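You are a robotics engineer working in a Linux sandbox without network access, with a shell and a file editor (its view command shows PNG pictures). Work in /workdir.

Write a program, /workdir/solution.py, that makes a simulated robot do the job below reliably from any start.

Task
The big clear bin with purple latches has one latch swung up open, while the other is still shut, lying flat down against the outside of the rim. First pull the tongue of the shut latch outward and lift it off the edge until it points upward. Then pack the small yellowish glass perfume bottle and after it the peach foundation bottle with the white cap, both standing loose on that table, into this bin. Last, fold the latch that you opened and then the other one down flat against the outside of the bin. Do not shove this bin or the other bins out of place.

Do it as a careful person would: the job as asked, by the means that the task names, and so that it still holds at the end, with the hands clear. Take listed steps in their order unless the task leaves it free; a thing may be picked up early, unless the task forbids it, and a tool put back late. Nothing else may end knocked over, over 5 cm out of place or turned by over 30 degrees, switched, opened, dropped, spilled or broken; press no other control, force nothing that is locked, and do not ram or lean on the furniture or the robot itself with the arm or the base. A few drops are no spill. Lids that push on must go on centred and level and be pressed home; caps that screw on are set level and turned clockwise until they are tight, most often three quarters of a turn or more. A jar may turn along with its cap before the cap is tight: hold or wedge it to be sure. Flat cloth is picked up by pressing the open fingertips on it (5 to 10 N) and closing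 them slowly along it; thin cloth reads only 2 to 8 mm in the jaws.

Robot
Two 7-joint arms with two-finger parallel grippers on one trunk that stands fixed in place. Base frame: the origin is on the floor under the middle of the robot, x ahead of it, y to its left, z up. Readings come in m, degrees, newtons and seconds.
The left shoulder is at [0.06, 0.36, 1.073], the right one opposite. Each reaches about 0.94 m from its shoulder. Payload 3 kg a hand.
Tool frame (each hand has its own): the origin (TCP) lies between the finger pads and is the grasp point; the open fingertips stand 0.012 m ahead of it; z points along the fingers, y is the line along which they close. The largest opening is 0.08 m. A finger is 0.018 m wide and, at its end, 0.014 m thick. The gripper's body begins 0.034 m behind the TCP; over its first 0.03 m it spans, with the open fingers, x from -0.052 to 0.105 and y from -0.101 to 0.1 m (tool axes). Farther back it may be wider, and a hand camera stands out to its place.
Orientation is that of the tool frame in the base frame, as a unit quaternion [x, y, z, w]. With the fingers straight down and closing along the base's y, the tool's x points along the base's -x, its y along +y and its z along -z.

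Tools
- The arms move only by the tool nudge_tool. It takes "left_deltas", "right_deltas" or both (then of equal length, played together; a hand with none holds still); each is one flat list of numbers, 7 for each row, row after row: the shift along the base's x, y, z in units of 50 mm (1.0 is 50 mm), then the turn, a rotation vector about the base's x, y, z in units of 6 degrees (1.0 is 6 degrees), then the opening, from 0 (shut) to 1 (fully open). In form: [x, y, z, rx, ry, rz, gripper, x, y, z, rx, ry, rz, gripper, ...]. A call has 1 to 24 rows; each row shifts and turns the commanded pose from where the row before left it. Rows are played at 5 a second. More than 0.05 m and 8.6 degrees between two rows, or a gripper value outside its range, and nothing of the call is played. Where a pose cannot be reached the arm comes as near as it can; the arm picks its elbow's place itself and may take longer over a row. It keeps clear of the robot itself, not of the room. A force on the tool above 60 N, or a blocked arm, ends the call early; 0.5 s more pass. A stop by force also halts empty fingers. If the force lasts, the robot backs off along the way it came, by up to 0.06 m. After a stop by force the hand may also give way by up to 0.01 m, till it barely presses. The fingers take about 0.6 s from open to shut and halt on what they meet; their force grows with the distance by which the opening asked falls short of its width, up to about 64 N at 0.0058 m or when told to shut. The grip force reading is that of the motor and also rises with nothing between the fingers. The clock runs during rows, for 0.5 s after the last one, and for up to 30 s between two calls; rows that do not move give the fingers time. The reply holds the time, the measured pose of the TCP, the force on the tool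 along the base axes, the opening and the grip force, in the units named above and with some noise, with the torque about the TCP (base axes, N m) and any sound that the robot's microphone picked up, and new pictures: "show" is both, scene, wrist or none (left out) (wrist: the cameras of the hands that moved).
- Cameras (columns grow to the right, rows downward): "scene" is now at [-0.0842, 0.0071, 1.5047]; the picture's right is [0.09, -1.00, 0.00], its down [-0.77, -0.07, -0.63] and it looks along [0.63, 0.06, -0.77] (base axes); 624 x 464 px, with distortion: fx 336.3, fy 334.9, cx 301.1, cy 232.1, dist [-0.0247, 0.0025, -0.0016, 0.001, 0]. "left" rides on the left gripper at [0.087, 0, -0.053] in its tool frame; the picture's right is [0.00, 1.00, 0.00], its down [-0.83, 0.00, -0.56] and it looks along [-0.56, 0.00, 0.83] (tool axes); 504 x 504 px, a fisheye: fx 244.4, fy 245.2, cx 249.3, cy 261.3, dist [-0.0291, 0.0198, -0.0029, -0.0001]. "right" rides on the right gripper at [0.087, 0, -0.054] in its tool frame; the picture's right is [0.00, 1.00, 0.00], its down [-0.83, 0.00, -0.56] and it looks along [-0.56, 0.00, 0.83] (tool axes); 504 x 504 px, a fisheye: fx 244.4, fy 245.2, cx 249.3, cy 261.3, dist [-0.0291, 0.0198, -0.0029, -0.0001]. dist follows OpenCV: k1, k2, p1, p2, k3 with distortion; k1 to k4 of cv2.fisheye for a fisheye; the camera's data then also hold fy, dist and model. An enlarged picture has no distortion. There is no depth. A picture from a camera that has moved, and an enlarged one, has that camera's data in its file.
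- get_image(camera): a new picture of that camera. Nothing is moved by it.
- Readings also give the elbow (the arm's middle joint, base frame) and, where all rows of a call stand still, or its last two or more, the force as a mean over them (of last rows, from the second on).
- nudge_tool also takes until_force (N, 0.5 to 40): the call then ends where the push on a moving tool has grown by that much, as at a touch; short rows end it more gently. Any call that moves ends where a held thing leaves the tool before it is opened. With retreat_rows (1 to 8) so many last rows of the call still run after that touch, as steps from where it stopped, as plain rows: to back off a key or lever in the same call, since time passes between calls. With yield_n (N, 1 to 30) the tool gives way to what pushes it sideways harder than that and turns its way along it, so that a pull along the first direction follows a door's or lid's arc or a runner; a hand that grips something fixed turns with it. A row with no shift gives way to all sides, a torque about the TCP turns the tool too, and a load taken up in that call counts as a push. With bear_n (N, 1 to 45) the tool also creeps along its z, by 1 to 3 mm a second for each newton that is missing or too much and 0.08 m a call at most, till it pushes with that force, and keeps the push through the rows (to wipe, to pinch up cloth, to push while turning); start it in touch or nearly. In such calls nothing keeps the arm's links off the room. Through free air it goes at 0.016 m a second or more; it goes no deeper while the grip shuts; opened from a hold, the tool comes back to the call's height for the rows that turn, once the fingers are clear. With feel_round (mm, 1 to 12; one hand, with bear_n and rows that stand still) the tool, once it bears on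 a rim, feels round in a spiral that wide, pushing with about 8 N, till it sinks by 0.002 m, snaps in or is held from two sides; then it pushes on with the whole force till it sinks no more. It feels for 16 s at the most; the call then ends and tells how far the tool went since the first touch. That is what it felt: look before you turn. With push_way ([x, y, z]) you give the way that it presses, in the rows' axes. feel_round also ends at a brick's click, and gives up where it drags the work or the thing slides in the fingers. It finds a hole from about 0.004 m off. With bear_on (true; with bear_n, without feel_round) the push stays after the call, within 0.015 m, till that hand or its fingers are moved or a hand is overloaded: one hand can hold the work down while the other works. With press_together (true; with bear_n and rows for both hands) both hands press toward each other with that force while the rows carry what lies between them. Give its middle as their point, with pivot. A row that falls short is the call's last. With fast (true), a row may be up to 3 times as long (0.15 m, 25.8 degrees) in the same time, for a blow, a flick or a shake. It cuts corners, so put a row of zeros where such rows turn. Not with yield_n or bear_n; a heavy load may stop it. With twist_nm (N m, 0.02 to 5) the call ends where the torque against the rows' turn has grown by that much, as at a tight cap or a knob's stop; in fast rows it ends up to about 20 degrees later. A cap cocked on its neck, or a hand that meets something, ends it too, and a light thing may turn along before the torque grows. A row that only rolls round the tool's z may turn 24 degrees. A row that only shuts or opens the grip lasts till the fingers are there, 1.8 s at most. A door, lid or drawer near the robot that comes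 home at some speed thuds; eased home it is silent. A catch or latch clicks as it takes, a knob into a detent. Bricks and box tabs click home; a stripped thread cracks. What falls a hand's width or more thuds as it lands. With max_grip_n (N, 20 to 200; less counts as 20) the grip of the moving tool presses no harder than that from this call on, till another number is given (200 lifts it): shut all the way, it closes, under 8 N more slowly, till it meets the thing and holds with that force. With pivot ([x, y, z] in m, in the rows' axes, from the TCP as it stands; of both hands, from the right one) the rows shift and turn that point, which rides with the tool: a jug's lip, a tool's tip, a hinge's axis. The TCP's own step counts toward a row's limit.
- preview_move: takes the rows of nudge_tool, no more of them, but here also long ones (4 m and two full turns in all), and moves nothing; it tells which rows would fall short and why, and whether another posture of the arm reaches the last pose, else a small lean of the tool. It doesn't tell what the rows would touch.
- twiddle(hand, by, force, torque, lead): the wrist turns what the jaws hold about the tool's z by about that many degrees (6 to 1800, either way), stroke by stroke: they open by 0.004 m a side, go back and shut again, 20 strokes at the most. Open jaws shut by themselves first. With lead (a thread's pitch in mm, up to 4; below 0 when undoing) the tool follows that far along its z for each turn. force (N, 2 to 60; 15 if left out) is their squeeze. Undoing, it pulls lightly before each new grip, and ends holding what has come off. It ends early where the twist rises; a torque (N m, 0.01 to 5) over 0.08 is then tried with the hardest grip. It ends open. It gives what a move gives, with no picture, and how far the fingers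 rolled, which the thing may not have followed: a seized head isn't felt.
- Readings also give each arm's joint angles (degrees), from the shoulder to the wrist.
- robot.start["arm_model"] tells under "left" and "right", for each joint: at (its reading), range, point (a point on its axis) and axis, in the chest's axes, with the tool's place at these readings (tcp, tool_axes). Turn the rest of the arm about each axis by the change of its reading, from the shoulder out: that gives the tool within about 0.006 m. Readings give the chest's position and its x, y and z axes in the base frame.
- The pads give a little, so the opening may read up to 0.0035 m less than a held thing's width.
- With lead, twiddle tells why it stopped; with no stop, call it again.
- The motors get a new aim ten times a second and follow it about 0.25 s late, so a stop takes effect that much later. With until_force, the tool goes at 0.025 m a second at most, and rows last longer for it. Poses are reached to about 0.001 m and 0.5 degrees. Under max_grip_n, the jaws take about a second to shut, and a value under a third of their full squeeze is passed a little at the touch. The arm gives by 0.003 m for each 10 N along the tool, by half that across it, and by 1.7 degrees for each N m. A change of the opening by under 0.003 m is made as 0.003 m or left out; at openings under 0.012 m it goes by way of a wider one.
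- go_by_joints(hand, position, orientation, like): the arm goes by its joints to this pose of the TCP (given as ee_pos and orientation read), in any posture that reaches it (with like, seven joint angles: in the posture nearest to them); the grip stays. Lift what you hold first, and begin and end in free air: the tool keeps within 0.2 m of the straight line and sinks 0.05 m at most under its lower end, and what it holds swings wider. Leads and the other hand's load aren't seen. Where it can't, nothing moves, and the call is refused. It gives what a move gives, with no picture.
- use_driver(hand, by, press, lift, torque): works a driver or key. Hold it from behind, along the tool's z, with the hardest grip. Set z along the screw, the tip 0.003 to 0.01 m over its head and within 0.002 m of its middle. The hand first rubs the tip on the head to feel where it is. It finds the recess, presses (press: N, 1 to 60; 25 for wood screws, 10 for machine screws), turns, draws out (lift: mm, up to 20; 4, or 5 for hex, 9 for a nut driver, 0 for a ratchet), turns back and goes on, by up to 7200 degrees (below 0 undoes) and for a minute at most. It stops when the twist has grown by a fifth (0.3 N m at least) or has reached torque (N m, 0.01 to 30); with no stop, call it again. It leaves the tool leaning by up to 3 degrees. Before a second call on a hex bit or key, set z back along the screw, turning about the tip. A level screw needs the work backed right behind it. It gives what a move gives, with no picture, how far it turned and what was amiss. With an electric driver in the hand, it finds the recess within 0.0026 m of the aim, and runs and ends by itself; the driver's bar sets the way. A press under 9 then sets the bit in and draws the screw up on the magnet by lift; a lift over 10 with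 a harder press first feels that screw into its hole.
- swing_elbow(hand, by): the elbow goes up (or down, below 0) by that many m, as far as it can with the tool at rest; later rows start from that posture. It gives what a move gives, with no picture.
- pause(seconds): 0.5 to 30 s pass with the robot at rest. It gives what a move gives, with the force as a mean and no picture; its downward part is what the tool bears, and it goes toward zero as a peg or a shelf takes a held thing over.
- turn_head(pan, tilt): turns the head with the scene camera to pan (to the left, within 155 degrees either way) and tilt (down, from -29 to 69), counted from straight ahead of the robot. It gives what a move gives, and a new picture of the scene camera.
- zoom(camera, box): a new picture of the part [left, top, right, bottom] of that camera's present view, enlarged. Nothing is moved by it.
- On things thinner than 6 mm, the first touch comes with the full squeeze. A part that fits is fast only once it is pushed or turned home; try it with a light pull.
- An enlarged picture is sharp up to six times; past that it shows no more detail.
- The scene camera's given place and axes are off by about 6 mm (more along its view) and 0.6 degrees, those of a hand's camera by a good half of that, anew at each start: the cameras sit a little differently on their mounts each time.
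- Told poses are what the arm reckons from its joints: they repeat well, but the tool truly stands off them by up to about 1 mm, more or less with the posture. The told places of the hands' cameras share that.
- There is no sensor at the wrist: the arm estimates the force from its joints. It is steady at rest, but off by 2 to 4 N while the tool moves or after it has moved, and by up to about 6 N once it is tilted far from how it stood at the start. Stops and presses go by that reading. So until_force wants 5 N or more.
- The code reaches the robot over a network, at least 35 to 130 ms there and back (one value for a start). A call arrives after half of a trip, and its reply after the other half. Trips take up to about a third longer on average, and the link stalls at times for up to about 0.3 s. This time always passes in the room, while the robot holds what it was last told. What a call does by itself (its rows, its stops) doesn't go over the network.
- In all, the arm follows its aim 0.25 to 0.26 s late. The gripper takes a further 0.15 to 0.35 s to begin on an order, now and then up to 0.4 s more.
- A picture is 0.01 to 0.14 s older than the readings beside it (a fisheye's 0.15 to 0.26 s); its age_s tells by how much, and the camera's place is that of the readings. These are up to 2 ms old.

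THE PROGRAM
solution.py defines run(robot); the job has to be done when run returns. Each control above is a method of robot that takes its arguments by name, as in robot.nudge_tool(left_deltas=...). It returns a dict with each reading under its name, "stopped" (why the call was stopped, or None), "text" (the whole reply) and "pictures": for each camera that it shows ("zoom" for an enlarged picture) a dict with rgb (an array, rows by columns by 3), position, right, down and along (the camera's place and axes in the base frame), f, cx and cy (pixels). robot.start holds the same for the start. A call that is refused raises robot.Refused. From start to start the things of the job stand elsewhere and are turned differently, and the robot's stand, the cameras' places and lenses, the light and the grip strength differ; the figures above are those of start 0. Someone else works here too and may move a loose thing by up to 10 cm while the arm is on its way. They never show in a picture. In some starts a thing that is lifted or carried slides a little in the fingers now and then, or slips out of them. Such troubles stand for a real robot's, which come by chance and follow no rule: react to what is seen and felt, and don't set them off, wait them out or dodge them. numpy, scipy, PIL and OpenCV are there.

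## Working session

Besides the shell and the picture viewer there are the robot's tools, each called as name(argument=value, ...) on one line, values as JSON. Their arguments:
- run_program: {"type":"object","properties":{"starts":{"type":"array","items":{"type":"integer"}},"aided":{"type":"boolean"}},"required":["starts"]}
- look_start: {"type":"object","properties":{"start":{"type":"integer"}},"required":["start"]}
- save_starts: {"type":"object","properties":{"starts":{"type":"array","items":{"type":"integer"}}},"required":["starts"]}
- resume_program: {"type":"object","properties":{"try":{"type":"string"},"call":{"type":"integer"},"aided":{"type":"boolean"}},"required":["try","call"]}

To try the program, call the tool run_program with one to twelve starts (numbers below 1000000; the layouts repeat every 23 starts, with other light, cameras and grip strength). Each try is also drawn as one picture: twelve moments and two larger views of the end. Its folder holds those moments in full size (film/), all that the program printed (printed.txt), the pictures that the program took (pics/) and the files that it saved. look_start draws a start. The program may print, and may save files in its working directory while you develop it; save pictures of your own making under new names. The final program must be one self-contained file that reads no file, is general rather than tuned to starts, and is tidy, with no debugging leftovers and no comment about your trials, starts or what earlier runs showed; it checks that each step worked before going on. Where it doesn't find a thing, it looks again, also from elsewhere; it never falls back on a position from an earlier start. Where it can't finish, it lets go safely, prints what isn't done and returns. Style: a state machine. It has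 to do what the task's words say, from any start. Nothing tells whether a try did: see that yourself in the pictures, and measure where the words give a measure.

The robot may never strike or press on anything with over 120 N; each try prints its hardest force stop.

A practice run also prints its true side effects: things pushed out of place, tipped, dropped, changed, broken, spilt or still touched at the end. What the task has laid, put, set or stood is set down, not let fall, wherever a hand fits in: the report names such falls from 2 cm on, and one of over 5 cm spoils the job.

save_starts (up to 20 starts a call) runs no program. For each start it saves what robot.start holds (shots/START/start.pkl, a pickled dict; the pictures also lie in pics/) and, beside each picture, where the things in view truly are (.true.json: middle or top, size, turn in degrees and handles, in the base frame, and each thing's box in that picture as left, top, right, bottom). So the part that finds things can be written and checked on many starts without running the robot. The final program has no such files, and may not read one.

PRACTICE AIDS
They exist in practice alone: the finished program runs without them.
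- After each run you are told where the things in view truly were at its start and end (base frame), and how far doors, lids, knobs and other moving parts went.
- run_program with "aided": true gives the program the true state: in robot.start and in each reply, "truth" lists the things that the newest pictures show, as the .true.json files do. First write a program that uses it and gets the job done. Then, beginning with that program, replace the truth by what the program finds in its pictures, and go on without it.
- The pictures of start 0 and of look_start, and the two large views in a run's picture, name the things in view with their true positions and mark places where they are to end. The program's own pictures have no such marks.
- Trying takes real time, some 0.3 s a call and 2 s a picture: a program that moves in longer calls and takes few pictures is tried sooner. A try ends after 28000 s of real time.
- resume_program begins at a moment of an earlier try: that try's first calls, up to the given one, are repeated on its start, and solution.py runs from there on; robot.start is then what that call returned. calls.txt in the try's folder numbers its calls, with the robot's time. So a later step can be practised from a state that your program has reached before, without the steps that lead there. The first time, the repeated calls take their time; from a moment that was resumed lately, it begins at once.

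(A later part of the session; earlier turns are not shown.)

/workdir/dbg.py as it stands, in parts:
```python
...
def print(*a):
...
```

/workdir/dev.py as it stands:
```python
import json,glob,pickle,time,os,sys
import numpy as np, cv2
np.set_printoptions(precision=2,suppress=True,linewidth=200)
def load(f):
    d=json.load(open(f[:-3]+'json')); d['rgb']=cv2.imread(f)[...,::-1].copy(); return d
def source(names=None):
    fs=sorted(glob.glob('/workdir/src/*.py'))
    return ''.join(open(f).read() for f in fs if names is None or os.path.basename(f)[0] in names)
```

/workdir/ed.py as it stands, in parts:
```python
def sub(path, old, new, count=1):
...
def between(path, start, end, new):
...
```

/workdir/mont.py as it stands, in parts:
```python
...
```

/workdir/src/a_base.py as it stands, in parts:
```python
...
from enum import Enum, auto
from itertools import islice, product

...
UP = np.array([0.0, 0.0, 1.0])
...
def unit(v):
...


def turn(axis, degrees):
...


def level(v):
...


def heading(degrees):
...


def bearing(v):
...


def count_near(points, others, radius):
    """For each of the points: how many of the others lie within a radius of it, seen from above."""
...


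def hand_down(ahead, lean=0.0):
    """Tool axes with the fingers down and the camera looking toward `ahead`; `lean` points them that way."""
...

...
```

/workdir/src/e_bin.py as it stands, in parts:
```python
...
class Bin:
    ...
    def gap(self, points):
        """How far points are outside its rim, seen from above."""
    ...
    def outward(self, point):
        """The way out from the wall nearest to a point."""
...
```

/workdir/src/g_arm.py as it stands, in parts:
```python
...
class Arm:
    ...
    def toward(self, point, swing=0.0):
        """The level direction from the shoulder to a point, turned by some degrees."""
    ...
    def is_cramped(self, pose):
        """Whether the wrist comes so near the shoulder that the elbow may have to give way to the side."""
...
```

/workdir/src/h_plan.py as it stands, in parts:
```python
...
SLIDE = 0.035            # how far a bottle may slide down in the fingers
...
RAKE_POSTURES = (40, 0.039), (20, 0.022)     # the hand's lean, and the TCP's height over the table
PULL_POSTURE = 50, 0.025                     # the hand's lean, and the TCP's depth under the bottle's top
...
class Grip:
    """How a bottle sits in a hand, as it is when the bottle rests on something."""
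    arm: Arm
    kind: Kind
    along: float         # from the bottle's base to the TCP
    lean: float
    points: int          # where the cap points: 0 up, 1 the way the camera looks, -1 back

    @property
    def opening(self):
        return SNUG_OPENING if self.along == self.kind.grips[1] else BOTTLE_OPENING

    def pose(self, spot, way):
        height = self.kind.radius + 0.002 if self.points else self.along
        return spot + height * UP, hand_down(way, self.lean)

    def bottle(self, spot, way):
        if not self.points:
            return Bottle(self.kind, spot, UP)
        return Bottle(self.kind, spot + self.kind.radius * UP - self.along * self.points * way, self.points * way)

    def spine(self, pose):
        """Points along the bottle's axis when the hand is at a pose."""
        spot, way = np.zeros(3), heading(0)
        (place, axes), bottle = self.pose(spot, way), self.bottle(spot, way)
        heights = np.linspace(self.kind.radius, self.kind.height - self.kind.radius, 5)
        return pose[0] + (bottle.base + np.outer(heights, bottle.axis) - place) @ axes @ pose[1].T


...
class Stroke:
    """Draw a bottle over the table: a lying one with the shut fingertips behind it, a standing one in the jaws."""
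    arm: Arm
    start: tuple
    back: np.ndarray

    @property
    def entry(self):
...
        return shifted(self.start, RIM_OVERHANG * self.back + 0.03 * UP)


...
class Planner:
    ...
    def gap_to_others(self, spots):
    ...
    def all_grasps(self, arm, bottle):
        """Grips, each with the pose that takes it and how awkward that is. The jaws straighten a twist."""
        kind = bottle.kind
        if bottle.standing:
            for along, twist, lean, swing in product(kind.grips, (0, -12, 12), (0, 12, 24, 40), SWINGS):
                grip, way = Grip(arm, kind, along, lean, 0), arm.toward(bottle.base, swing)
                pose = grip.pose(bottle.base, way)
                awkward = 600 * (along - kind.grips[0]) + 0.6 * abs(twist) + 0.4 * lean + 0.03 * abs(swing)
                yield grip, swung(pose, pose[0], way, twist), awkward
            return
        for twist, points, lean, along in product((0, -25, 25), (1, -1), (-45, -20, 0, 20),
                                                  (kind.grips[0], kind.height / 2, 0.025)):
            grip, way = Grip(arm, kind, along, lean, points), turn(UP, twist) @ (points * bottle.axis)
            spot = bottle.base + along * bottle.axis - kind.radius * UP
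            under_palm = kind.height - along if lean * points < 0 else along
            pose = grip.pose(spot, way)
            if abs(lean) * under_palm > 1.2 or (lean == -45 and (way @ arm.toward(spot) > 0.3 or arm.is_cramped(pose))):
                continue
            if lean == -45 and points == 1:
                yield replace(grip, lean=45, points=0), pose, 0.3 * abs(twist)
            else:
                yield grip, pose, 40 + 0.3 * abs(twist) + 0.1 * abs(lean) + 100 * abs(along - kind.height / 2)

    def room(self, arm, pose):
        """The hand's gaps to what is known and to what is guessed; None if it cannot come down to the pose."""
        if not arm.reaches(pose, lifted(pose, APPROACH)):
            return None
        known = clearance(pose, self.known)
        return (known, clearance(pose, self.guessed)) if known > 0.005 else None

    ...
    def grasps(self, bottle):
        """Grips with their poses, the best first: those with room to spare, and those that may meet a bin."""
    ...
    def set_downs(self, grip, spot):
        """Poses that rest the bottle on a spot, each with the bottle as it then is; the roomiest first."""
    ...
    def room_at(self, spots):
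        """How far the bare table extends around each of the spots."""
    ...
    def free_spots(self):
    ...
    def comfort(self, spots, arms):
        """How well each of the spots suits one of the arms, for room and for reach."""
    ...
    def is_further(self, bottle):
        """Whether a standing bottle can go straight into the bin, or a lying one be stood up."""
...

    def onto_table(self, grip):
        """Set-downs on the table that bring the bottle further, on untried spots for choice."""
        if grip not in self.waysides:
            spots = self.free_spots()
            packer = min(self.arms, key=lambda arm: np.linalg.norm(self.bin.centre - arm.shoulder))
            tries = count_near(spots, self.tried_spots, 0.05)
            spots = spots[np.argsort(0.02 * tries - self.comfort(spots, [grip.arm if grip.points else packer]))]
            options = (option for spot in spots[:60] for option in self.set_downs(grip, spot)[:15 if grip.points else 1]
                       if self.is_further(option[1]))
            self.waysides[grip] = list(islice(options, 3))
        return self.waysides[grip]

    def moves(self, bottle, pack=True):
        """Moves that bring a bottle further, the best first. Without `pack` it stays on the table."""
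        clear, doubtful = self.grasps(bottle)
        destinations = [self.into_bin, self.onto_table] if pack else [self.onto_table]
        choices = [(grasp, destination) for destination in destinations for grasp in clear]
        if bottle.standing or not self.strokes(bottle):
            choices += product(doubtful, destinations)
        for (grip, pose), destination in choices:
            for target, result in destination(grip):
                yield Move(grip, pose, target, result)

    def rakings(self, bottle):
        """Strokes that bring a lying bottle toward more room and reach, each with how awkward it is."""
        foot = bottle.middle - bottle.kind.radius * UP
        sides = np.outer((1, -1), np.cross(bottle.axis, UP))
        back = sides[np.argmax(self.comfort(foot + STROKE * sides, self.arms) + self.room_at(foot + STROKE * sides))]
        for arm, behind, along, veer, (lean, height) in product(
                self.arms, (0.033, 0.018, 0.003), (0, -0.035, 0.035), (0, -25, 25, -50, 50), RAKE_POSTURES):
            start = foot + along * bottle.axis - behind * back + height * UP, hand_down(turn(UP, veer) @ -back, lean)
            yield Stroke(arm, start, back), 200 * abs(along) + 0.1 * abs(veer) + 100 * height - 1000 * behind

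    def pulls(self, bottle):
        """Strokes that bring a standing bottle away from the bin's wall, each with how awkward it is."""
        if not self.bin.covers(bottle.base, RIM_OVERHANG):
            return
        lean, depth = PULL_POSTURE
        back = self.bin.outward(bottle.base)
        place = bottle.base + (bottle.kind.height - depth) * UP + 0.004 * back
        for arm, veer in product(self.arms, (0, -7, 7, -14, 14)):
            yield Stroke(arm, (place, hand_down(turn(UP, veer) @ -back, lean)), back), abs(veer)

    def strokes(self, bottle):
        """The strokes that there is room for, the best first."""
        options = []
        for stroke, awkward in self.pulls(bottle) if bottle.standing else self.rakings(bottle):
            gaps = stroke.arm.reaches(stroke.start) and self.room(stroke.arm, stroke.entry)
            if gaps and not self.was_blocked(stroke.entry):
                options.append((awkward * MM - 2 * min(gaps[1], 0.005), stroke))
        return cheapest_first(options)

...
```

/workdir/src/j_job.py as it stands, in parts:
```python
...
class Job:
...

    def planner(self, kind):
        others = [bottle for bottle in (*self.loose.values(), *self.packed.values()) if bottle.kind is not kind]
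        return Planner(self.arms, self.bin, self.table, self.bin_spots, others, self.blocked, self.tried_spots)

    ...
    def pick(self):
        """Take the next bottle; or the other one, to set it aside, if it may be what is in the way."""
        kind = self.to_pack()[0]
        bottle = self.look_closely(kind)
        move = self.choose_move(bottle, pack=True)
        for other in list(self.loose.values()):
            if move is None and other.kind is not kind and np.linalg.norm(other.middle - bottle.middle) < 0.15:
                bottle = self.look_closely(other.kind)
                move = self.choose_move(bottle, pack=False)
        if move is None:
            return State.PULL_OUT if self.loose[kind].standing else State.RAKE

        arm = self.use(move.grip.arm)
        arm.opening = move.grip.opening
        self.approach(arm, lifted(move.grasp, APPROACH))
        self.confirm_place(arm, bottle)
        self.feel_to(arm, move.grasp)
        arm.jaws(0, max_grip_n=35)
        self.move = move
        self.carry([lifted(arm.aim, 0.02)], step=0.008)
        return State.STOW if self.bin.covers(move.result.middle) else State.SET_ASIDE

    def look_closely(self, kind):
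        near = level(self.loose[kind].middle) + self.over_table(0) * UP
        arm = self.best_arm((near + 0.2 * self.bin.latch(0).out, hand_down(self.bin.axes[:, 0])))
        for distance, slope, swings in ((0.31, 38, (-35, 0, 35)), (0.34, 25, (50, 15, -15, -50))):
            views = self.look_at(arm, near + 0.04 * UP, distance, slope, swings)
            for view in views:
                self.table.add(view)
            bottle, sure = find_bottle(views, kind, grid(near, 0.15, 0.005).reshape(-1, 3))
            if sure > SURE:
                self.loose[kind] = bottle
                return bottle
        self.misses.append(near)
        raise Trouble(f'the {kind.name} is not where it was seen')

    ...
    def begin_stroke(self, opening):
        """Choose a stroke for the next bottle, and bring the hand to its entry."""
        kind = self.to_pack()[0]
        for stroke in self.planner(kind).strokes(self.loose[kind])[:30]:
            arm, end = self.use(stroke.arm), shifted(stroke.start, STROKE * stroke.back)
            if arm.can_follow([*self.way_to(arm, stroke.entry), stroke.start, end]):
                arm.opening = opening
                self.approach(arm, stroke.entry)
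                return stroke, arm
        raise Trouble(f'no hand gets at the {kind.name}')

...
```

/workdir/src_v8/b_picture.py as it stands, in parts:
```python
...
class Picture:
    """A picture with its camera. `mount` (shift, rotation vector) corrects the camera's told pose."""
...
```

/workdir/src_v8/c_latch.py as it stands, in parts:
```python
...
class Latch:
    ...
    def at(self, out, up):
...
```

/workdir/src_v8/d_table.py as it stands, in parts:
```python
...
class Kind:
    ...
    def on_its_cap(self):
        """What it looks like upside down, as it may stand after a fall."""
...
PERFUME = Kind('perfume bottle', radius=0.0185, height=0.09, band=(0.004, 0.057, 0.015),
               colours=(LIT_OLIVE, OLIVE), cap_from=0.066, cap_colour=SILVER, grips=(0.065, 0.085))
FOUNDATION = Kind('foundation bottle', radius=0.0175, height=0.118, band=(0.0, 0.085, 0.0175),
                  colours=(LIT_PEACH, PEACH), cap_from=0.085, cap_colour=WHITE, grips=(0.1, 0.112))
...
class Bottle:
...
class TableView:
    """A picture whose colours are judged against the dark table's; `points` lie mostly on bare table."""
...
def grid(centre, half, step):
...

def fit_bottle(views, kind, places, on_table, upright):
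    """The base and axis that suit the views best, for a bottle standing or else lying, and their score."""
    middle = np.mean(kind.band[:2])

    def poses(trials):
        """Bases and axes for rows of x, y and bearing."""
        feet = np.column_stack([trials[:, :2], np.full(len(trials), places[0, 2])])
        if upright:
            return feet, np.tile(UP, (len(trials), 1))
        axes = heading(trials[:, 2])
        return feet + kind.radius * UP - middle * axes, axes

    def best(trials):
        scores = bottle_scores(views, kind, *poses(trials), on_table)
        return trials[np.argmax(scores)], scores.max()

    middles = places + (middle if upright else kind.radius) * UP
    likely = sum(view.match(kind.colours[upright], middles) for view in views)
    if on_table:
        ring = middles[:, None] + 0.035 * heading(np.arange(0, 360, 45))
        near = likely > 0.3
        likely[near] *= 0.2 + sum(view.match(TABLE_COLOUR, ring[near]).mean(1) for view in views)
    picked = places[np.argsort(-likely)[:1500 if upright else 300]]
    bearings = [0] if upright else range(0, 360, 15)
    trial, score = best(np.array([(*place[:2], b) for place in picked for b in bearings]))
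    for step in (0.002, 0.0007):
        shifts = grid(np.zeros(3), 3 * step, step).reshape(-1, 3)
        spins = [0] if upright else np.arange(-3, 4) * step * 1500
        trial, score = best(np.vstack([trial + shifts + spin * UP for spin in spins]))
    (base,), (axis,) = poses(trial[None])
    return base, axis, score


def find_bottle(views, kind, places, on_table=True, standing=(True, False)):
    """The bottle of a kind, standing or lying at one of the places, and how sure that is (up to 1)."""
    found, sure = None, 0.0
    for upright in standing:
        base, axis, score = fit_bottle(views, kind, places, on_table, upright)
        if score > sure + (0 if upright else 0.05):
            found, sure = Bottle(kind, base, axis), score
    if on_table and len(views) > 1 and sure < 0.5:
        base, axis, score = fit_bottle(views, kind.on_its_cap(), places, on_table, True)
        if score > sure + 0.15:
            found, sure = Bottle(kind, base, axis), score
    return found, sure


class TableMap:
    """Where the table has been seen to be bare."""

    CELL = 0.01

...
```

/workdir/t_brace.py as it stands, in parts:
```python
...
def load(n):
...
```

```bash
cd /workdir && export OMP_NUM_THREADS=1 && python3 - <<'E'
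from ed import *
# 1. strokes end on bare table
sub('h', '''    back: np.ndarray

    @property
    def entry(self):''', '''    back: np.ndarray     # the side that the hand comes from
    draw: np.ndarray     # how far and which way it moves

    @property
    def entry(self):''')
sub('h', '''            yield Stroke(arm, start, back), 200 * abs(along) + 0.1 * abs(veer) + 100 * height - 1000 * behind
''', '''            awkward = 200 * abs(along) + 0.1 * abs(veer) + 100 * height - 1000 * behind
            yield Stroke(arm, start, back, STROKE * back), awkward
''')
sub('h', '''        for arm, behind, along, veer, (lean, height) in product(
''', '''        if self.table.at(self.table_room, foot + STROKE * back) < 0.015:
            return
        for arm, behind, along, veer, (lean, height) in product(
''')
between('h', '    def pulls(self, bottle):', '    def strokes(self', '''    def pulls(self, bottle):
        """Strokes that bring a bottle away from the wall that it stands or leans at, each with how awkward it is."""
        lean, depth = PULL_POSTURE
        back = -unit(level(bottle.axis)) if bottle.leaning else self.bin.outward(bottle.base)
        place = bottle.base + (bottle.kind.height - depth) * bottle.axis + 0.004 * back
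        draws = STROKE * heading(bearing(back) + np.arange(-45, 46, 15))
        rooms = self.room_at(bottle.base + draws)
        if rooms.max() < 0.035:
            return
        for arm, veer in product(self.arms, (0, -7, 7, -14, 14)):
            start = place, hand_down(turn(UP, veer) @ -back, lean)
            yield Stroke(arm, start, back, draws[np.argmax(rooms)]), abs(veer)

''')
sub('j', 'STROKE * stroke.back', 'stroke.draw', 3)
# 2, 3. destinations
between('h', '    def onto_table(self, grip):', '        choices = [(grasp', '''    def onto_table(self, grip):
        """Set-downs on the table that bring the bottle further, on untried spots for choice."""
        if grip not in self.waysides:
            spots = self.free_spots()
            packer = min(self.arms, key=lambda arm: np.linalg.norm(self.bin.centre - arm.shoulder))
            tried = count_near(spots, self.tried_spots[-2:], 0.05) > 0
            spots = spots[np.argsort(0.02 * tried - self.comfort(spots, [grip.arm if grip.points else packer]))]
            options = (option for spot in spots[:60] for option in self.set_downs(grip, spot)[:15 if grip.points else 1]
                       if self.is_further(option[1]))
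            self.waysides[grip] = list(islice(options, 3))
            if not self.waysides[grip] and grip.lean == STAND_UP_LEAN:
                self.waysides[grip] = self.onto_best(grip, spots)
        return self.waysides[grip]

    def onto_best(self, grip, spots, merits=0.0):
        spots = spots[np.argsort(-merits - self.comfort(spots, [grip.arm]))]
        return list(islice((option for spot in spots[:20] for option in self.set_downs(grip, spot)[:1]), 3))

    def remoteness(self, spots):
        return np.minimum(self.gap_to_others(spots), self.bin.gap(spots) - 0.1).clip(max=0.3)

    def out_of_the_way(self, bottle, grip):
        """Set-downs that bring a bottle well away from the other one and from the bin."""
        spots = self.free_spots()
        spots = spots[self.remoteness(spots) > self.remoteness(bottle.middle[None]) + 0.05]
        return self.onto_best(grip, spots, self.remoteness(spots) / 4)

    def moves(self, bottle, pack=True):
        """Moves that bring a bottle toward the bin, or without `pack` out of the way; the best first."""
        clear, doubtful = self.grasps(bottle)
        destinations = [self.into_bin, self.onto_table] if pack else [partial(self.out_of_the_way, bottle)]
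''')
sub('a', 'from itertools', 'from functools import partial\nfrom itertools')
sub('h', '''STROKE = 0.07 ''', '''STAND_UP_LEAN = 45       # the hand leans back by this to take a lying bottle, and as far ahead to stand it up
STROKE = 0.07 ''')
between('h', '        for twist, points, lean, along in product(', '    def room(self, arm', '''        for twist, points, lean, along in product((0, -25, 25), (1, -1), (-STAND_UP_LEAN, -20, 0, 20),
                                                  (kind.grips[0], kind.height / 2, 0.025)):
            grip, way = Grip(arm, kind, along, lean, points), turn(UP, twist) @ (points * bottle.axis)
            spot = bottle.base + along * bottle.axis - kind.radius * UP
            pose, far_back = grip.pose(spot, way), lean == -STAND_UP_LEAN
            under_palm = kind.height - along if lean * points < 0 else along
            if abs(lean) * under_palm > 1.2 or (far_back and (way @ arm.toward(spot) > 0.3 or arm.is_cramped(pose))):
                continue
            if far_back and points == 1:
                yield replace(grip, lean=STAND_UP_LEAN, points=0), pose, 0.3 * abs(twist)
            else:
                yield grip, pose, 40 + 0.3 * abs(twist) + 0.1 * abs(lean) + 100 * abs(along - kind.height / 2)

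''')
sub('h', '''        kind = bottle.kind
        if bottle.standing:
''', '''        kind = bottle.kind
        if bottle.leaning:
            return
        if bottle.standing:
''')
sub('j', '''    def planner(self, kind):
        others = [bottle for bottle in (*self.loose.values(), *self.packed.values()) if bottle.kind is not kind]
''', '''    def planner(self, *kinds):
        """A planner that keeps clear of all bottles but those of the given kinds."""
        others = [bottle for bottle in (*self.loose.values(), *self.packed.values()) if bottle.kind not in kinds]
''')
sub('j', '''            if move is None and other.kind is not kind and np.linalg.norm(other.middle - bottle.middle) < 0.15:
''', '''            if move is None and other.kind is not kind and self.hinders(other, bottle):
''')
sub('j', '''    def look_closely(self, kind):''', '''    def hinders(self, other, bottle):
        return (np.linalg.norm(other.middle - bottle.middle) < 0.15
                or any(self.planner(bottle.kind, other.kind).moves(bottle))
                or not self.planner(bottle.kind).strokes(bottle))

    def look_closely(self, kind):''')
# 4. leaning bottles
sub('d', '''    @property
    def middle(self):''', '''    @property
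    def leaning(self):
        return bool(0.5 < self.axis[2] < 0.99)

    @property
    def middle(self):''')
between('d', 'def fit_bottle(', '    def best(trials):', '''def fit_bottle(views, kind, places, on_table, tilt):
    """The base and axis that suit the views best, for a bottle that is tilted by some degrees, and their score."""
    middle, upright = np.mean(kind.band[:2]), tilt < 60
    across, up = np.sin(np.radians(tilt)), np.cos(np.radians(tilt))

    def poses(trials):
        """Bases and axes for rows of x, y and bearing."""
        feet, ways = np.column_stack([trials[:, :2], np.full(len(trials), places[0, 2])]), heading(trials[:, 2])
        return feet + across * (kind.radius * UP - middle * ways), across * ways + up * UP

''')
sub('d', '(middle if upright else kind.radius) * UP', '(up * middle + across * kind.radius) * UP')
sub('d', '[:1500 if upright else 300]', '[:300 if tilt else 1500]')
sub('d', '[0] if upright else range(0, 360, 15)', 'range(0, 360, 15) if tilt else [0]')
sub('d', '[0] if upright else np.arange(-3, 4) * step * 1500', 'np.arange(-3, 4) * step * 1500 if tilt else [0]')
between('d', '    found, sure = None, 0.0\n    for upright in standing:', 'class TableMap', '''    stances = [(kind, 0, 0.0) if upright else (kind, 90, 0.05) for upright in standing]
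    if on_table and len(views) > 1:
        stances += [(kind.on_its_cap(), 0, 0.15), (kind, 22, 0.15), (kind, 35, 0.15), (kind, 50, 0.15)]
    found, sure, best = None, 0.0, 0.0
    for looks, tilt, handicap in stances:
        base, axis, score = fit_bottle(views, looks, places, on_table, tilt)
        if score - handicap > best:
            found, sure, best = Bottle(kind, base, axis), score, score - handicap
        if handicap and sure > 0.5:
            break
    return found, sure


''')
E
cat > t_cap.py <<'E'
from hz import *
import glob, multiprocessing as mp
K={k.name:k for k in (PERFUME,FOUNDATION)}
def one(f):
    out=[]
    try: L=pickle.load(open(f,'rb'))
    except Exception: return out
    for e in L:
        if len(e)<8 or len(e[2])<2 or not e[4]: continue
        _,name,datas,ends,on_table,b,sure,known=e
        if sure>0.5 or sure<0.12 or len(out)>12: continue
        views=[]
        for d,m,png in datas:
            d=dict(d); d['rgb']=cv2.imdecode(png,1); views.append(TableView(Picture(d,m),known.astype(float)))
        T=[t for d,_,_ in datas for t in d['truth'] if name in t['name']]
        c=level(b[0])+ends[0][2]*UP
        B,sc=find_bottle(views,K[name],grid(c,0.15,0.005).reshape(-1,3))
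        err=np.linalg.norm(B.middle-T[0]['centre'])*1000 if T and B else -1
        out.append((round(sc-sure,2),round(sc,2),'was',round(sure,2),'err',int(err),'tilt',B and int(round(np.degrees(np.arccos(B.axis[2])))),T and T[0].get('tilt'),name[:4],len(views),f[5:-8]))
    return out
with mp.Pool(2) as P: R=sum(P.map(one,sorted(glob.glob('runs/0[56]*/log.pkl')+glob.glob('runs/03[3-9]*/log.pkl')),1),[])
print(len(R))
for r in sorted([r for r in R if r[0]>0.08 and r[1]>0.3])[::-1][:25]: print(*r)
E
timeout 570 python3 t_cap.py
```

```text
39
0.6 0.8 was 0.2 err 1 tilt 35 36 foun 3 062_start2320
0.59 0.82 was 0.23 err 1 tilt 35 36 foun 3 062_start2320
0.52 0.8 was 0.28 err 1 tilt 35 36 foun 4 062_start2320
0.51 0.79 was 0.28 err 1 tilt 35 36 foun 4 062_start2320
0.33 0.52 was 0.19 err 9 tilt 0 180 perf 3 055_start2302
0.24 0.5 was 0.26 err 9 tilt 0 180 perf 3 055_start2302
0.23 0.49 was 0.26 err 9 tilt 0 180 perf 3 055_start2302
0.21 0.37 was 0.16 err 90 tilt 50 0 perf 3 060_start740846
0.19 0.38 was 0.19 err 92 tilt 50 0 perf 3 060_start740846
0.17 0.5 was 0.34 err 9 tilt 22 36 foun 3 062_start2320
0.17 0.5 was 0.33 err 4 tilt 22 36 foun 3 062_start2320
0.17 0.33 was 0.16 err 61 tilt 90 36 foun 3 062_start2320
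```

```bash
cd /workdir && ls && wc -l src/*.py && diff -r src_v8 src | head -500
```

```text
brief.py
col.py
collect.py
crop.py
d_load.py
d_log.py
dbg.py
dev.py
drop.py
dropin.py
e1.py
e10.py
e11.py
e12.py
e13.py
e14.py
e15.py
e16.py
e2.py
e3.py
e4.py
e5.py
e6.py
e7.py
e8.py
e9.py
ed.py
ev.py
g.py
hz.py
lbrief.py
lib.py
lint.py
mont.py
nosqueeze.py
only_find.py
only_latch.py
ortho.py
pics
pressdbg.py
probe.py
pur.py
resume.py
resume2.py
runs
shots
solution.py
solution_clean_v7.py
src
src_v1
src_v2
src_v3
src_v4
src_v5
src_v6
src_v7
src_v8
standwall.py
start0
t13.py
t_blk.py
t_blk2.py
t_bot.py
t_brace.py
t_c2.py
t_c3.py
t_cap.py
t_cap2.py
t_col.py
t_f.py
t_fit.py
t_fit2.py
t_hi.py
t_inbin.py
t_kit.py
t_l2.py
t_lat.py
t_lat2.py
t_m.py
t_mc.py
t_ov.py
t_pair.py
t_plan.py
t_reach.py
t_ref.py
t_rim.py
t_show.py
t_tight.py
tr.py
tr.sh
tr2.py
v
wall.py
  108 src/a_base.py
   90 src/b_picture.py
  167 src/c_latch.py
  271 src/d_table.py
   75 src/e_bin.py
  161 src/g_arm.py
  278 src/h_plan.py
  632 src/j_job.py
 1782 total
diff -r src_v8/a_base.py src/a_base.py
4a5
> from functools import partial
63a65,69
> 
> 
> def count_near(points, others, radius):
>     """For each of the points: how many of the others lie within a radius of it, seen from above."""
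>     return (cdist(level(points), level(np.reshape(others, (-1, 3)))) < radius).sum(1)
diff -r src_v8/d_table.py src/d_table.py
52a53,56
>     def leaning(self):
>         return bool(0.5 < self.axis[2] < 0.99)
> 
>     @property
138,140c142,145
< def fit_bottle(views, kind, places, on_table, upright):
<     """The base and axis that suit the views best, for a bottle standing or else lying, and their score."""
<     middle = np.mean(kind.band[:2])
---
> def fit_bottle(views, kind, places, on_table, tilt):
>     """The base and axis that suit the views best, for a bottle that is tilted by some degrees, and their score."""
>     middle, upright = np.mean(kind.band[:2]), tilt < 60
>     across, up = np.sin(np.radians(tilt)), np.cos(np.radians(tilt))
144,148c149,150
<         feet = np.column_stack([trials[:, :2], np.full(len(trials), places[0, 2])])
<         if upright:
<             return feet, np.tile(UP, (len(trials), 1))
<         axes = heading(trials[:, 2])
<         return feet + kind.radius * UP - middle * axes, axes
---
>         feet, ways = np.column_stack([trials[:, :2], np.full(len(trials), places[0, 2])]), heading(trials[:, 2])
>         return feet + across * (kind.radius * UP - middle * ways), across * ways + up * UP
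154c156
<     middles = places + (middle if upright else kind.radius) * UP
---
>     middles = places + (up * middle + across * kind.radius) * UP
160,161c162,163
<     picked = places[np.argsort(-likely)[:1500 if upright else 300]]
<     bearings = [0] if upright else range(0, 360, 15)
---
>     picked = places[np.argsort(-likely)[:300 if tilt else 1500]]
>     bearings = range(0, 360, 15) if tilt else [0]
165c167
<         spins = [0] if upright else np.arange(-3, 4) * step * 1500
---
>         spins = np.arange(-3, 4) * step * 1500 if tilt else [0]
173,181c175,184
<     found, sure = None, 0.0
<     for upright in standing:
<         base, axis, score = fit_bottle(views, kind, places, on_table, upright)
<         if score > sure + (0 if upright else 0.05):
<             found, sure = Bottle(kind, base, axis), score
<     if on_table and len(views) > 1 and sure < 0.5:
<         base, axis, score = fit_bottle(views, kind.on_its_cap(), places, on_table, True)
<         if score > sure + 0.15:
<             found, sure = Bottle(kind, base, axis), score
---
>     stances = [(kind, 0, 0.0) if upright else (kind, 90, 0.05) for upright in standing]
>     if on_table and len(views) > 1:
>         stances += [(kind.on_its_cap(), 0, 0.15), (kind, 22, 0.15), (kind, 35, 0.15), (kind, 50, 0.15)]
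>     found, sure, best = None, 0.0, 0.0
>     for looks, tilt, handicap in stances:
>         base, axis, score = fit_bottle(views, looks, places, on_table, tilt)
>         if score - handicap > best:
>             found, sure, best = Bottle(kind, base, axis), score, score - handicap
>         if handicap and sure > 0.5:
>             break
diff -r src_v8/e_bin.py src/e_bin.py
31a32,37
>     def outward(self, point):
>         """The way out from the wall nearest to a point."""
>         local = (point - self.centre) @ self.axes[:, :2]
>         wall = np.argmax(np.abs(local) - BIN_HALF)
>         return np.sign(local[wall]) * self.axes[:, wall]
> 
diff -r src_v8/g_arm.py src/g_arm.py
49,50c49,50
<         """Whether the hand leans so far, so near the shoulder, that the elbow must give way to the side."""
<         return self.spare_reach(pose) > self.MOST_FOLDED and pose[1][2, 2] > -0.8
---
>         """Whether the wrist comes so near the shoulder that the elbow may have to give way to the side."""
>         return self.spare_reach(pose) > self.MOST_FOLDED
132,133c132,133
<         key = f'{self.side}_joint angles'
<         return np.abs(np.subtract(self.reply[key], self.robot.start[key])).max() > 80
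---
>         """Whether the shoulder, the upper arm or the forearm has rolled by over a quarter turn."""
>         return np.abs(self.reply[f'{self.side}_joint angles'][:5:2]).max() > 90
diff -r src_v8/h_plan.py src/h_plan.py
8c8,9
< STROKE = 0.07            # how far a lying bottle is raked at a time
---
> STAND_UP_LEAN = 45       # the hand leans back by this to take a lying bottle, and as far ahead to stand it up
> STROKE = 0.07            # how far a bottle is drawn over the table at a time
9a11
> PULL_POSTURE = 50, 0.025                     # the hand's lean, and the TCP's depth under the bottle's top
53c55
<     """Rake a lying bottle: the shut fingertips go down behind it and are drawn back."""
---
>     """Draw a bottle over the table: a lying one with the shut fingertips behind it, a standing one in the jaws."""
56c58,59
<     back: np.ndarray
---
>     back: np.ndarray     # the side that the hand comes from
>     draw: np.ndarray     # how far and which way it moves
60c63
<         """Where the hand comes down, clear of the rim that the bottle may lie under."""
---
>         """Where the hand comes down, clear of the rim that the bottle may be under."""
78c81
<         self.tried_spots = np.reshape(tried_spots, (-1, 3))
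---
>         self.tried_spots = tried_spots
92a96,97
>         if bottle.leaning:
>             return
100c105
<         for twist, points, lean, along in product((0, -25, 25), (1, -1), (-45, -20, 0, 20),
---
>         for twist, points, lean, along in product((0, -25, 25), (1, -1), (-STAND_UP_LEAN, -20, 0, 20),
103a109
>             pose, far_back = grip.pose(spot, way), lean == -STAND_UP_LEAN
105c111
<             if abs(lean) * under_palm > 1.2 or (lean == -45 and way @ arm.toward(spot) > 0.3):
---
>             if abs(lean) * under_palm > 1.2 or (far_back and (way @ arm.toward(spot) > 0.3 or arm.is_cramped(pose))):
107,109c113,114
<             pose = grip.pose(spot, way)
<             if lean == -45 and points == 1:
<                 yield replace(grip, lean=45, points=0), pose, 0.3 * abs(twist)
---
>             if far_back and points == 1:
>                 yield replace(grip, lean=STAND_UP_LEAN, points=0), pose, 0.3 * abs(twist)
115c120
<         if not arm.reaches(pose, lifted(pose, APPROACH)) or arm.is_cramped(pose):
---
>         if not arm.reaches(pose, lifted(pose, APPROACH)):
191,192c196,197
<             tries = (cdist(level(spots), level(self.tried_spots)) < 0.05).sum(1)
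<             spots = spots[np.argsort(0.02 * tries - self.comfort(spots, [grip.arm if grip.points else packer]))]
---
>             tried = count_near(spots, self.tried_spots[-2:], 0.05) > 0
>             spots = spots[np.argsort(0.02 * tried - self.comfort(spots, [grip.arm if grip.points else packer]))]
195a201,202
>             if not self.waysides[grip] and grip.lean == STAND_UP_LEAN:
>                 self.waysides[grip] = self.onto_best(grip, spots)
197a205,217
>     def onto_best(self, grip, spots, merits=0.0):
>         spots = spots[np.argsort(-merits - self.comfort(spots, [grip.arm]))]
>         return list(islice((option for spot in spots[:20] for option in self.set_downs(grip, spot)[:1]), 3))
> 
>     def remoteness(self, spots):
>         return np.minimum(self.gap_to_others(spots), self.bin.gap(spots) - 0.1).clip(max=0.3)
> 
>     def out_of_the_way(self, bottle, grip):
>         """Set-downs that bring a bottle well away from the other one and from the bin."""
>         spots = self.free_spots()
>         spots = spots[self.remoteness(spots) > self.remoteness(bottle.middle[None]) + 0.05]
>         return self.onto_best(grip, spots, self.remoteness(spots) / 4)
> 
199c219
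<         """Moves that bring a bottle further, the best first. Without `pack` it stays on the table."""
---
>         """Moves that bring a bottle toward the bin, or without `pack` out of the way; the best first."""
201c221
<         destinations = [self.into_bin, self.onto_table] if pack else [self.onto_table]
---
>         destinations = [self.into_bin, self.onto_table] if pack else [partial(self.out_of_the_way, bottle)]
209,210c229,230
<     def strokes(self, bottle):
<         """Strokes that bring a lying bottle toward more room and reach, the best first."""
---
>     def rakings(self, bottle):
>         """Strokes that bring a lying bottle toward more room and reach, each with how awkward it is."""
214c234,235
<         options = []
---
>         if self.table.at(self.table_room, foot + STROKE * back) < 0.015:
>             return
218,219c239,259
<             stroke = Stroke(arm, start, back)
<             gaps = arm.reaches(start) and self.room(arm, stroke.entry)
---
>             awkward = 200 * abs(along) + 0.1 * abs(veer) + 100 * height - 1000 * behind
>             yield Stroke(arm, start, back, STROKE * back), awkward
> 
>     def pulls(self, bottle):
>         """Strokes that bring a bottle away from the wall that it stands or leans at, each with how awkward it is."""
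>         lean, depth = PULL_POSTURE
>         back = -unit(level(bottle.axis)) if bottle.leaning else self.bin.outward(bottle.base)
>         place = bottle.base + (bottle.kind.height - depth) * bottle.axis + 0.004 * back
>         draws = STROKE * heading(bearing(back) + np.arange(-45, 46, 15))
>         rooms = self.room_at(bottle.base + draws)
>         if rooms.max() < 0.035:
>             return
>         for arm, veer in product(self.arms, (0, -7, 7, -14, 14)):
>             start = place, hand_down(turn(UP, veer) @ -back, lean)
>             yield Stroke(arm, start, back, draws[np.argmax(rooms)]), abs(veer)
> 
>     def strokes(self, bottle):
>         """The strokes that there is room for, the best first."""
>         options = []
>         for stroke, awkward in self.pulls(bottle) if bottle.standing else self.rakings(bottle):
>             gaps = stroke.arm.reaches(stroke.start) and self.room(stroke.arm, stroke.entry)
221,222c261
<                 merit = behind + 2 * min(gaps[1], 0.005) - 0.2 * abs(along) - 0.1 * MM * abs(veer) - 0.1 * height
<                 options.append((-merit, stroke))
---
>                 options.append((awkward * MM - 2 * min(gaps[1], 0.005), stroke))
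diff -r src_v8/j_job.py src/j_job.py
12a13
>     PULL_OUT = auto()
29a31
>     State.PULL_OUT: State.SURVEY_TABLE,
86c88,89
<         self.tried_spots = []    # at which the bottle to pack next has been set aside
---
>         self.misses = []         # places at which a close look did not find the bottle to pack next
>         self.tried_spots = []    # at which that bottle has been set aside
161,163c164
<         if arm.is_tangled() and arm.pose[0][2] > self.travel_height() - 0.02:
<             arm.untangle()
<         elif not arrived:
---
>         if not arrived and arm.pose[0][2] < self.travel_height() - 0.02:
164a166,167
>         if not arrived or arm.is_tangled():
>             arm.untangle()
207,208c210,212
<     def planner(self, kind):
<         others = [bottle for bottle in (*self.loose.values(), *self.packed.values()) if bottle.kind is not kind]
---
>     def planner(self, *kinds):
>         """A planner that keeps clear of all bottles but those of the given kinds."""
>         others = [bottle for bottle in (*self.loose.values(), *self.packed.values()) if bottle.kind not in kinds]
286a291
>         everywhere = everywhere[count_near(everywhere, self.misses, 0.08) < 2]
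454c459
<             if move is None and other.kind is not kind and np.linalg.norm(other.middle - bottle.middle) < 0.15:
---
>             if move is None and other.kind is not kind and self.hinders(other, bottle):
458,460c463
<             if self.loose[kind].standing:
<                 raise Trouble(f'no hand has a way to take the {kind.name}')
<             return State.RAKE
---
>             return State.PULL_OUT if self.loose[kind].standing else State.RAKE
471a475,479
>     def hinders(self, other, bottle):
>         return (np.linalg.norm(other.middle - bottle.middle) < 0.15
>                 or any(self.planner(bottle.kind, other.kind).moves(bottle))
>                 or not self.planner(bottle.kind).strokes(bottle))
> 
482a491
>         self.misses.append(near)
508,509c517,518
<     def rake(self):
<         """Draw a lying bottle that no hand can take out into the open."""
---
>     def begin_stroke(self, opening):
>         """Choose a stroke for the next bottle, and bring the hand to its entry."""
511,513c520,521
<         bottle = self.loose[kind]
<         for stroke in self.planner(kind).strokes(bottle)[:30]:
<             arm, end = self.use(stroke.arm), shifted(stroke.start, STROKE * stroke.back)
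---
>         for stroke in self.planner(kind).strokes(self.loose[kind])[:30]:
>             arm, end = self.use(stroke.arm), shifted(stroke.start, stroke.draw)
515,519c523,538
<                 break
<         else:
<             raise Trouble(f'no hand gets at the {kind.name}')
<         arm.opening = 0.0
<         self.approach(arm, stroke.entry)
---
>                 arm.opening = opening
>                 self.approach(arm, stroke.entry)
>                 return stroke, arm
>         raise Trouble(f'no hand gets at the {kind.name}')
> 
>     def end_stroke(self, stroke):
>         stroke.arm.go(lifted(stroke.arm.aim, 0.04), step=0.015)
>         before = self.loose[self.to_pack()[0]]
>         if np.linalg.norm(self.look_closely(before.kind).middle - before.middle) < 0.003:
>             self.blocked.append(stroke.entry)
>             raise Trouble(f'the {before.kind.name} does not come along')
>         return State.PICK
> 
>     def rake(self):
>         """Draw a lying bottle that no hand can take out into the open."""
>         stroke, arm = self.begin_stroke(0.0)
523,528c542,553
<         arm.follow([shifted(arm.aim, STROKE * stroke.back)], step=0.004, until_force=25)
<         arm.go(lifted(arm.aim, 0.04), step=0.015)
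<         if np.linalg.norm(self.look_closely(kind).middle - bottle.middle) < 0.003:
<             self.blocked.append(stroke.entry)
<             raise Trouble(f'the {kind.name} does not come along')
<         return State.PICK
---
>         arm.follow([shifted(arm.aim, stroke.draw)], step=0.004, until_force=25)
>         return self.end_stroke(stroke)
> 
>     def pull_out(self):
>         """Slide a bottle that stands under the bin's rim out into the open."""
>         stroke, arm = self.begin_stroke(BOTTLE_OPENING)
>         arm.follow([stroke.start], step=0.004, settle=2, until_force=7)
>         arm.jaws(0, max_grip_n=20)
>         arm.follow([shifted(arm.aim, stroke.draw)], step=0.004, until_force=15)
>         arm.jaws(arm.width + 0.008)
>         arm.jaws(BOTTLE_OPENING)
>         return self.end_stroke(stroke)
599c624
<         self.tried_spots = []
---
>         self.misses, self.tried_spots = [], []
```

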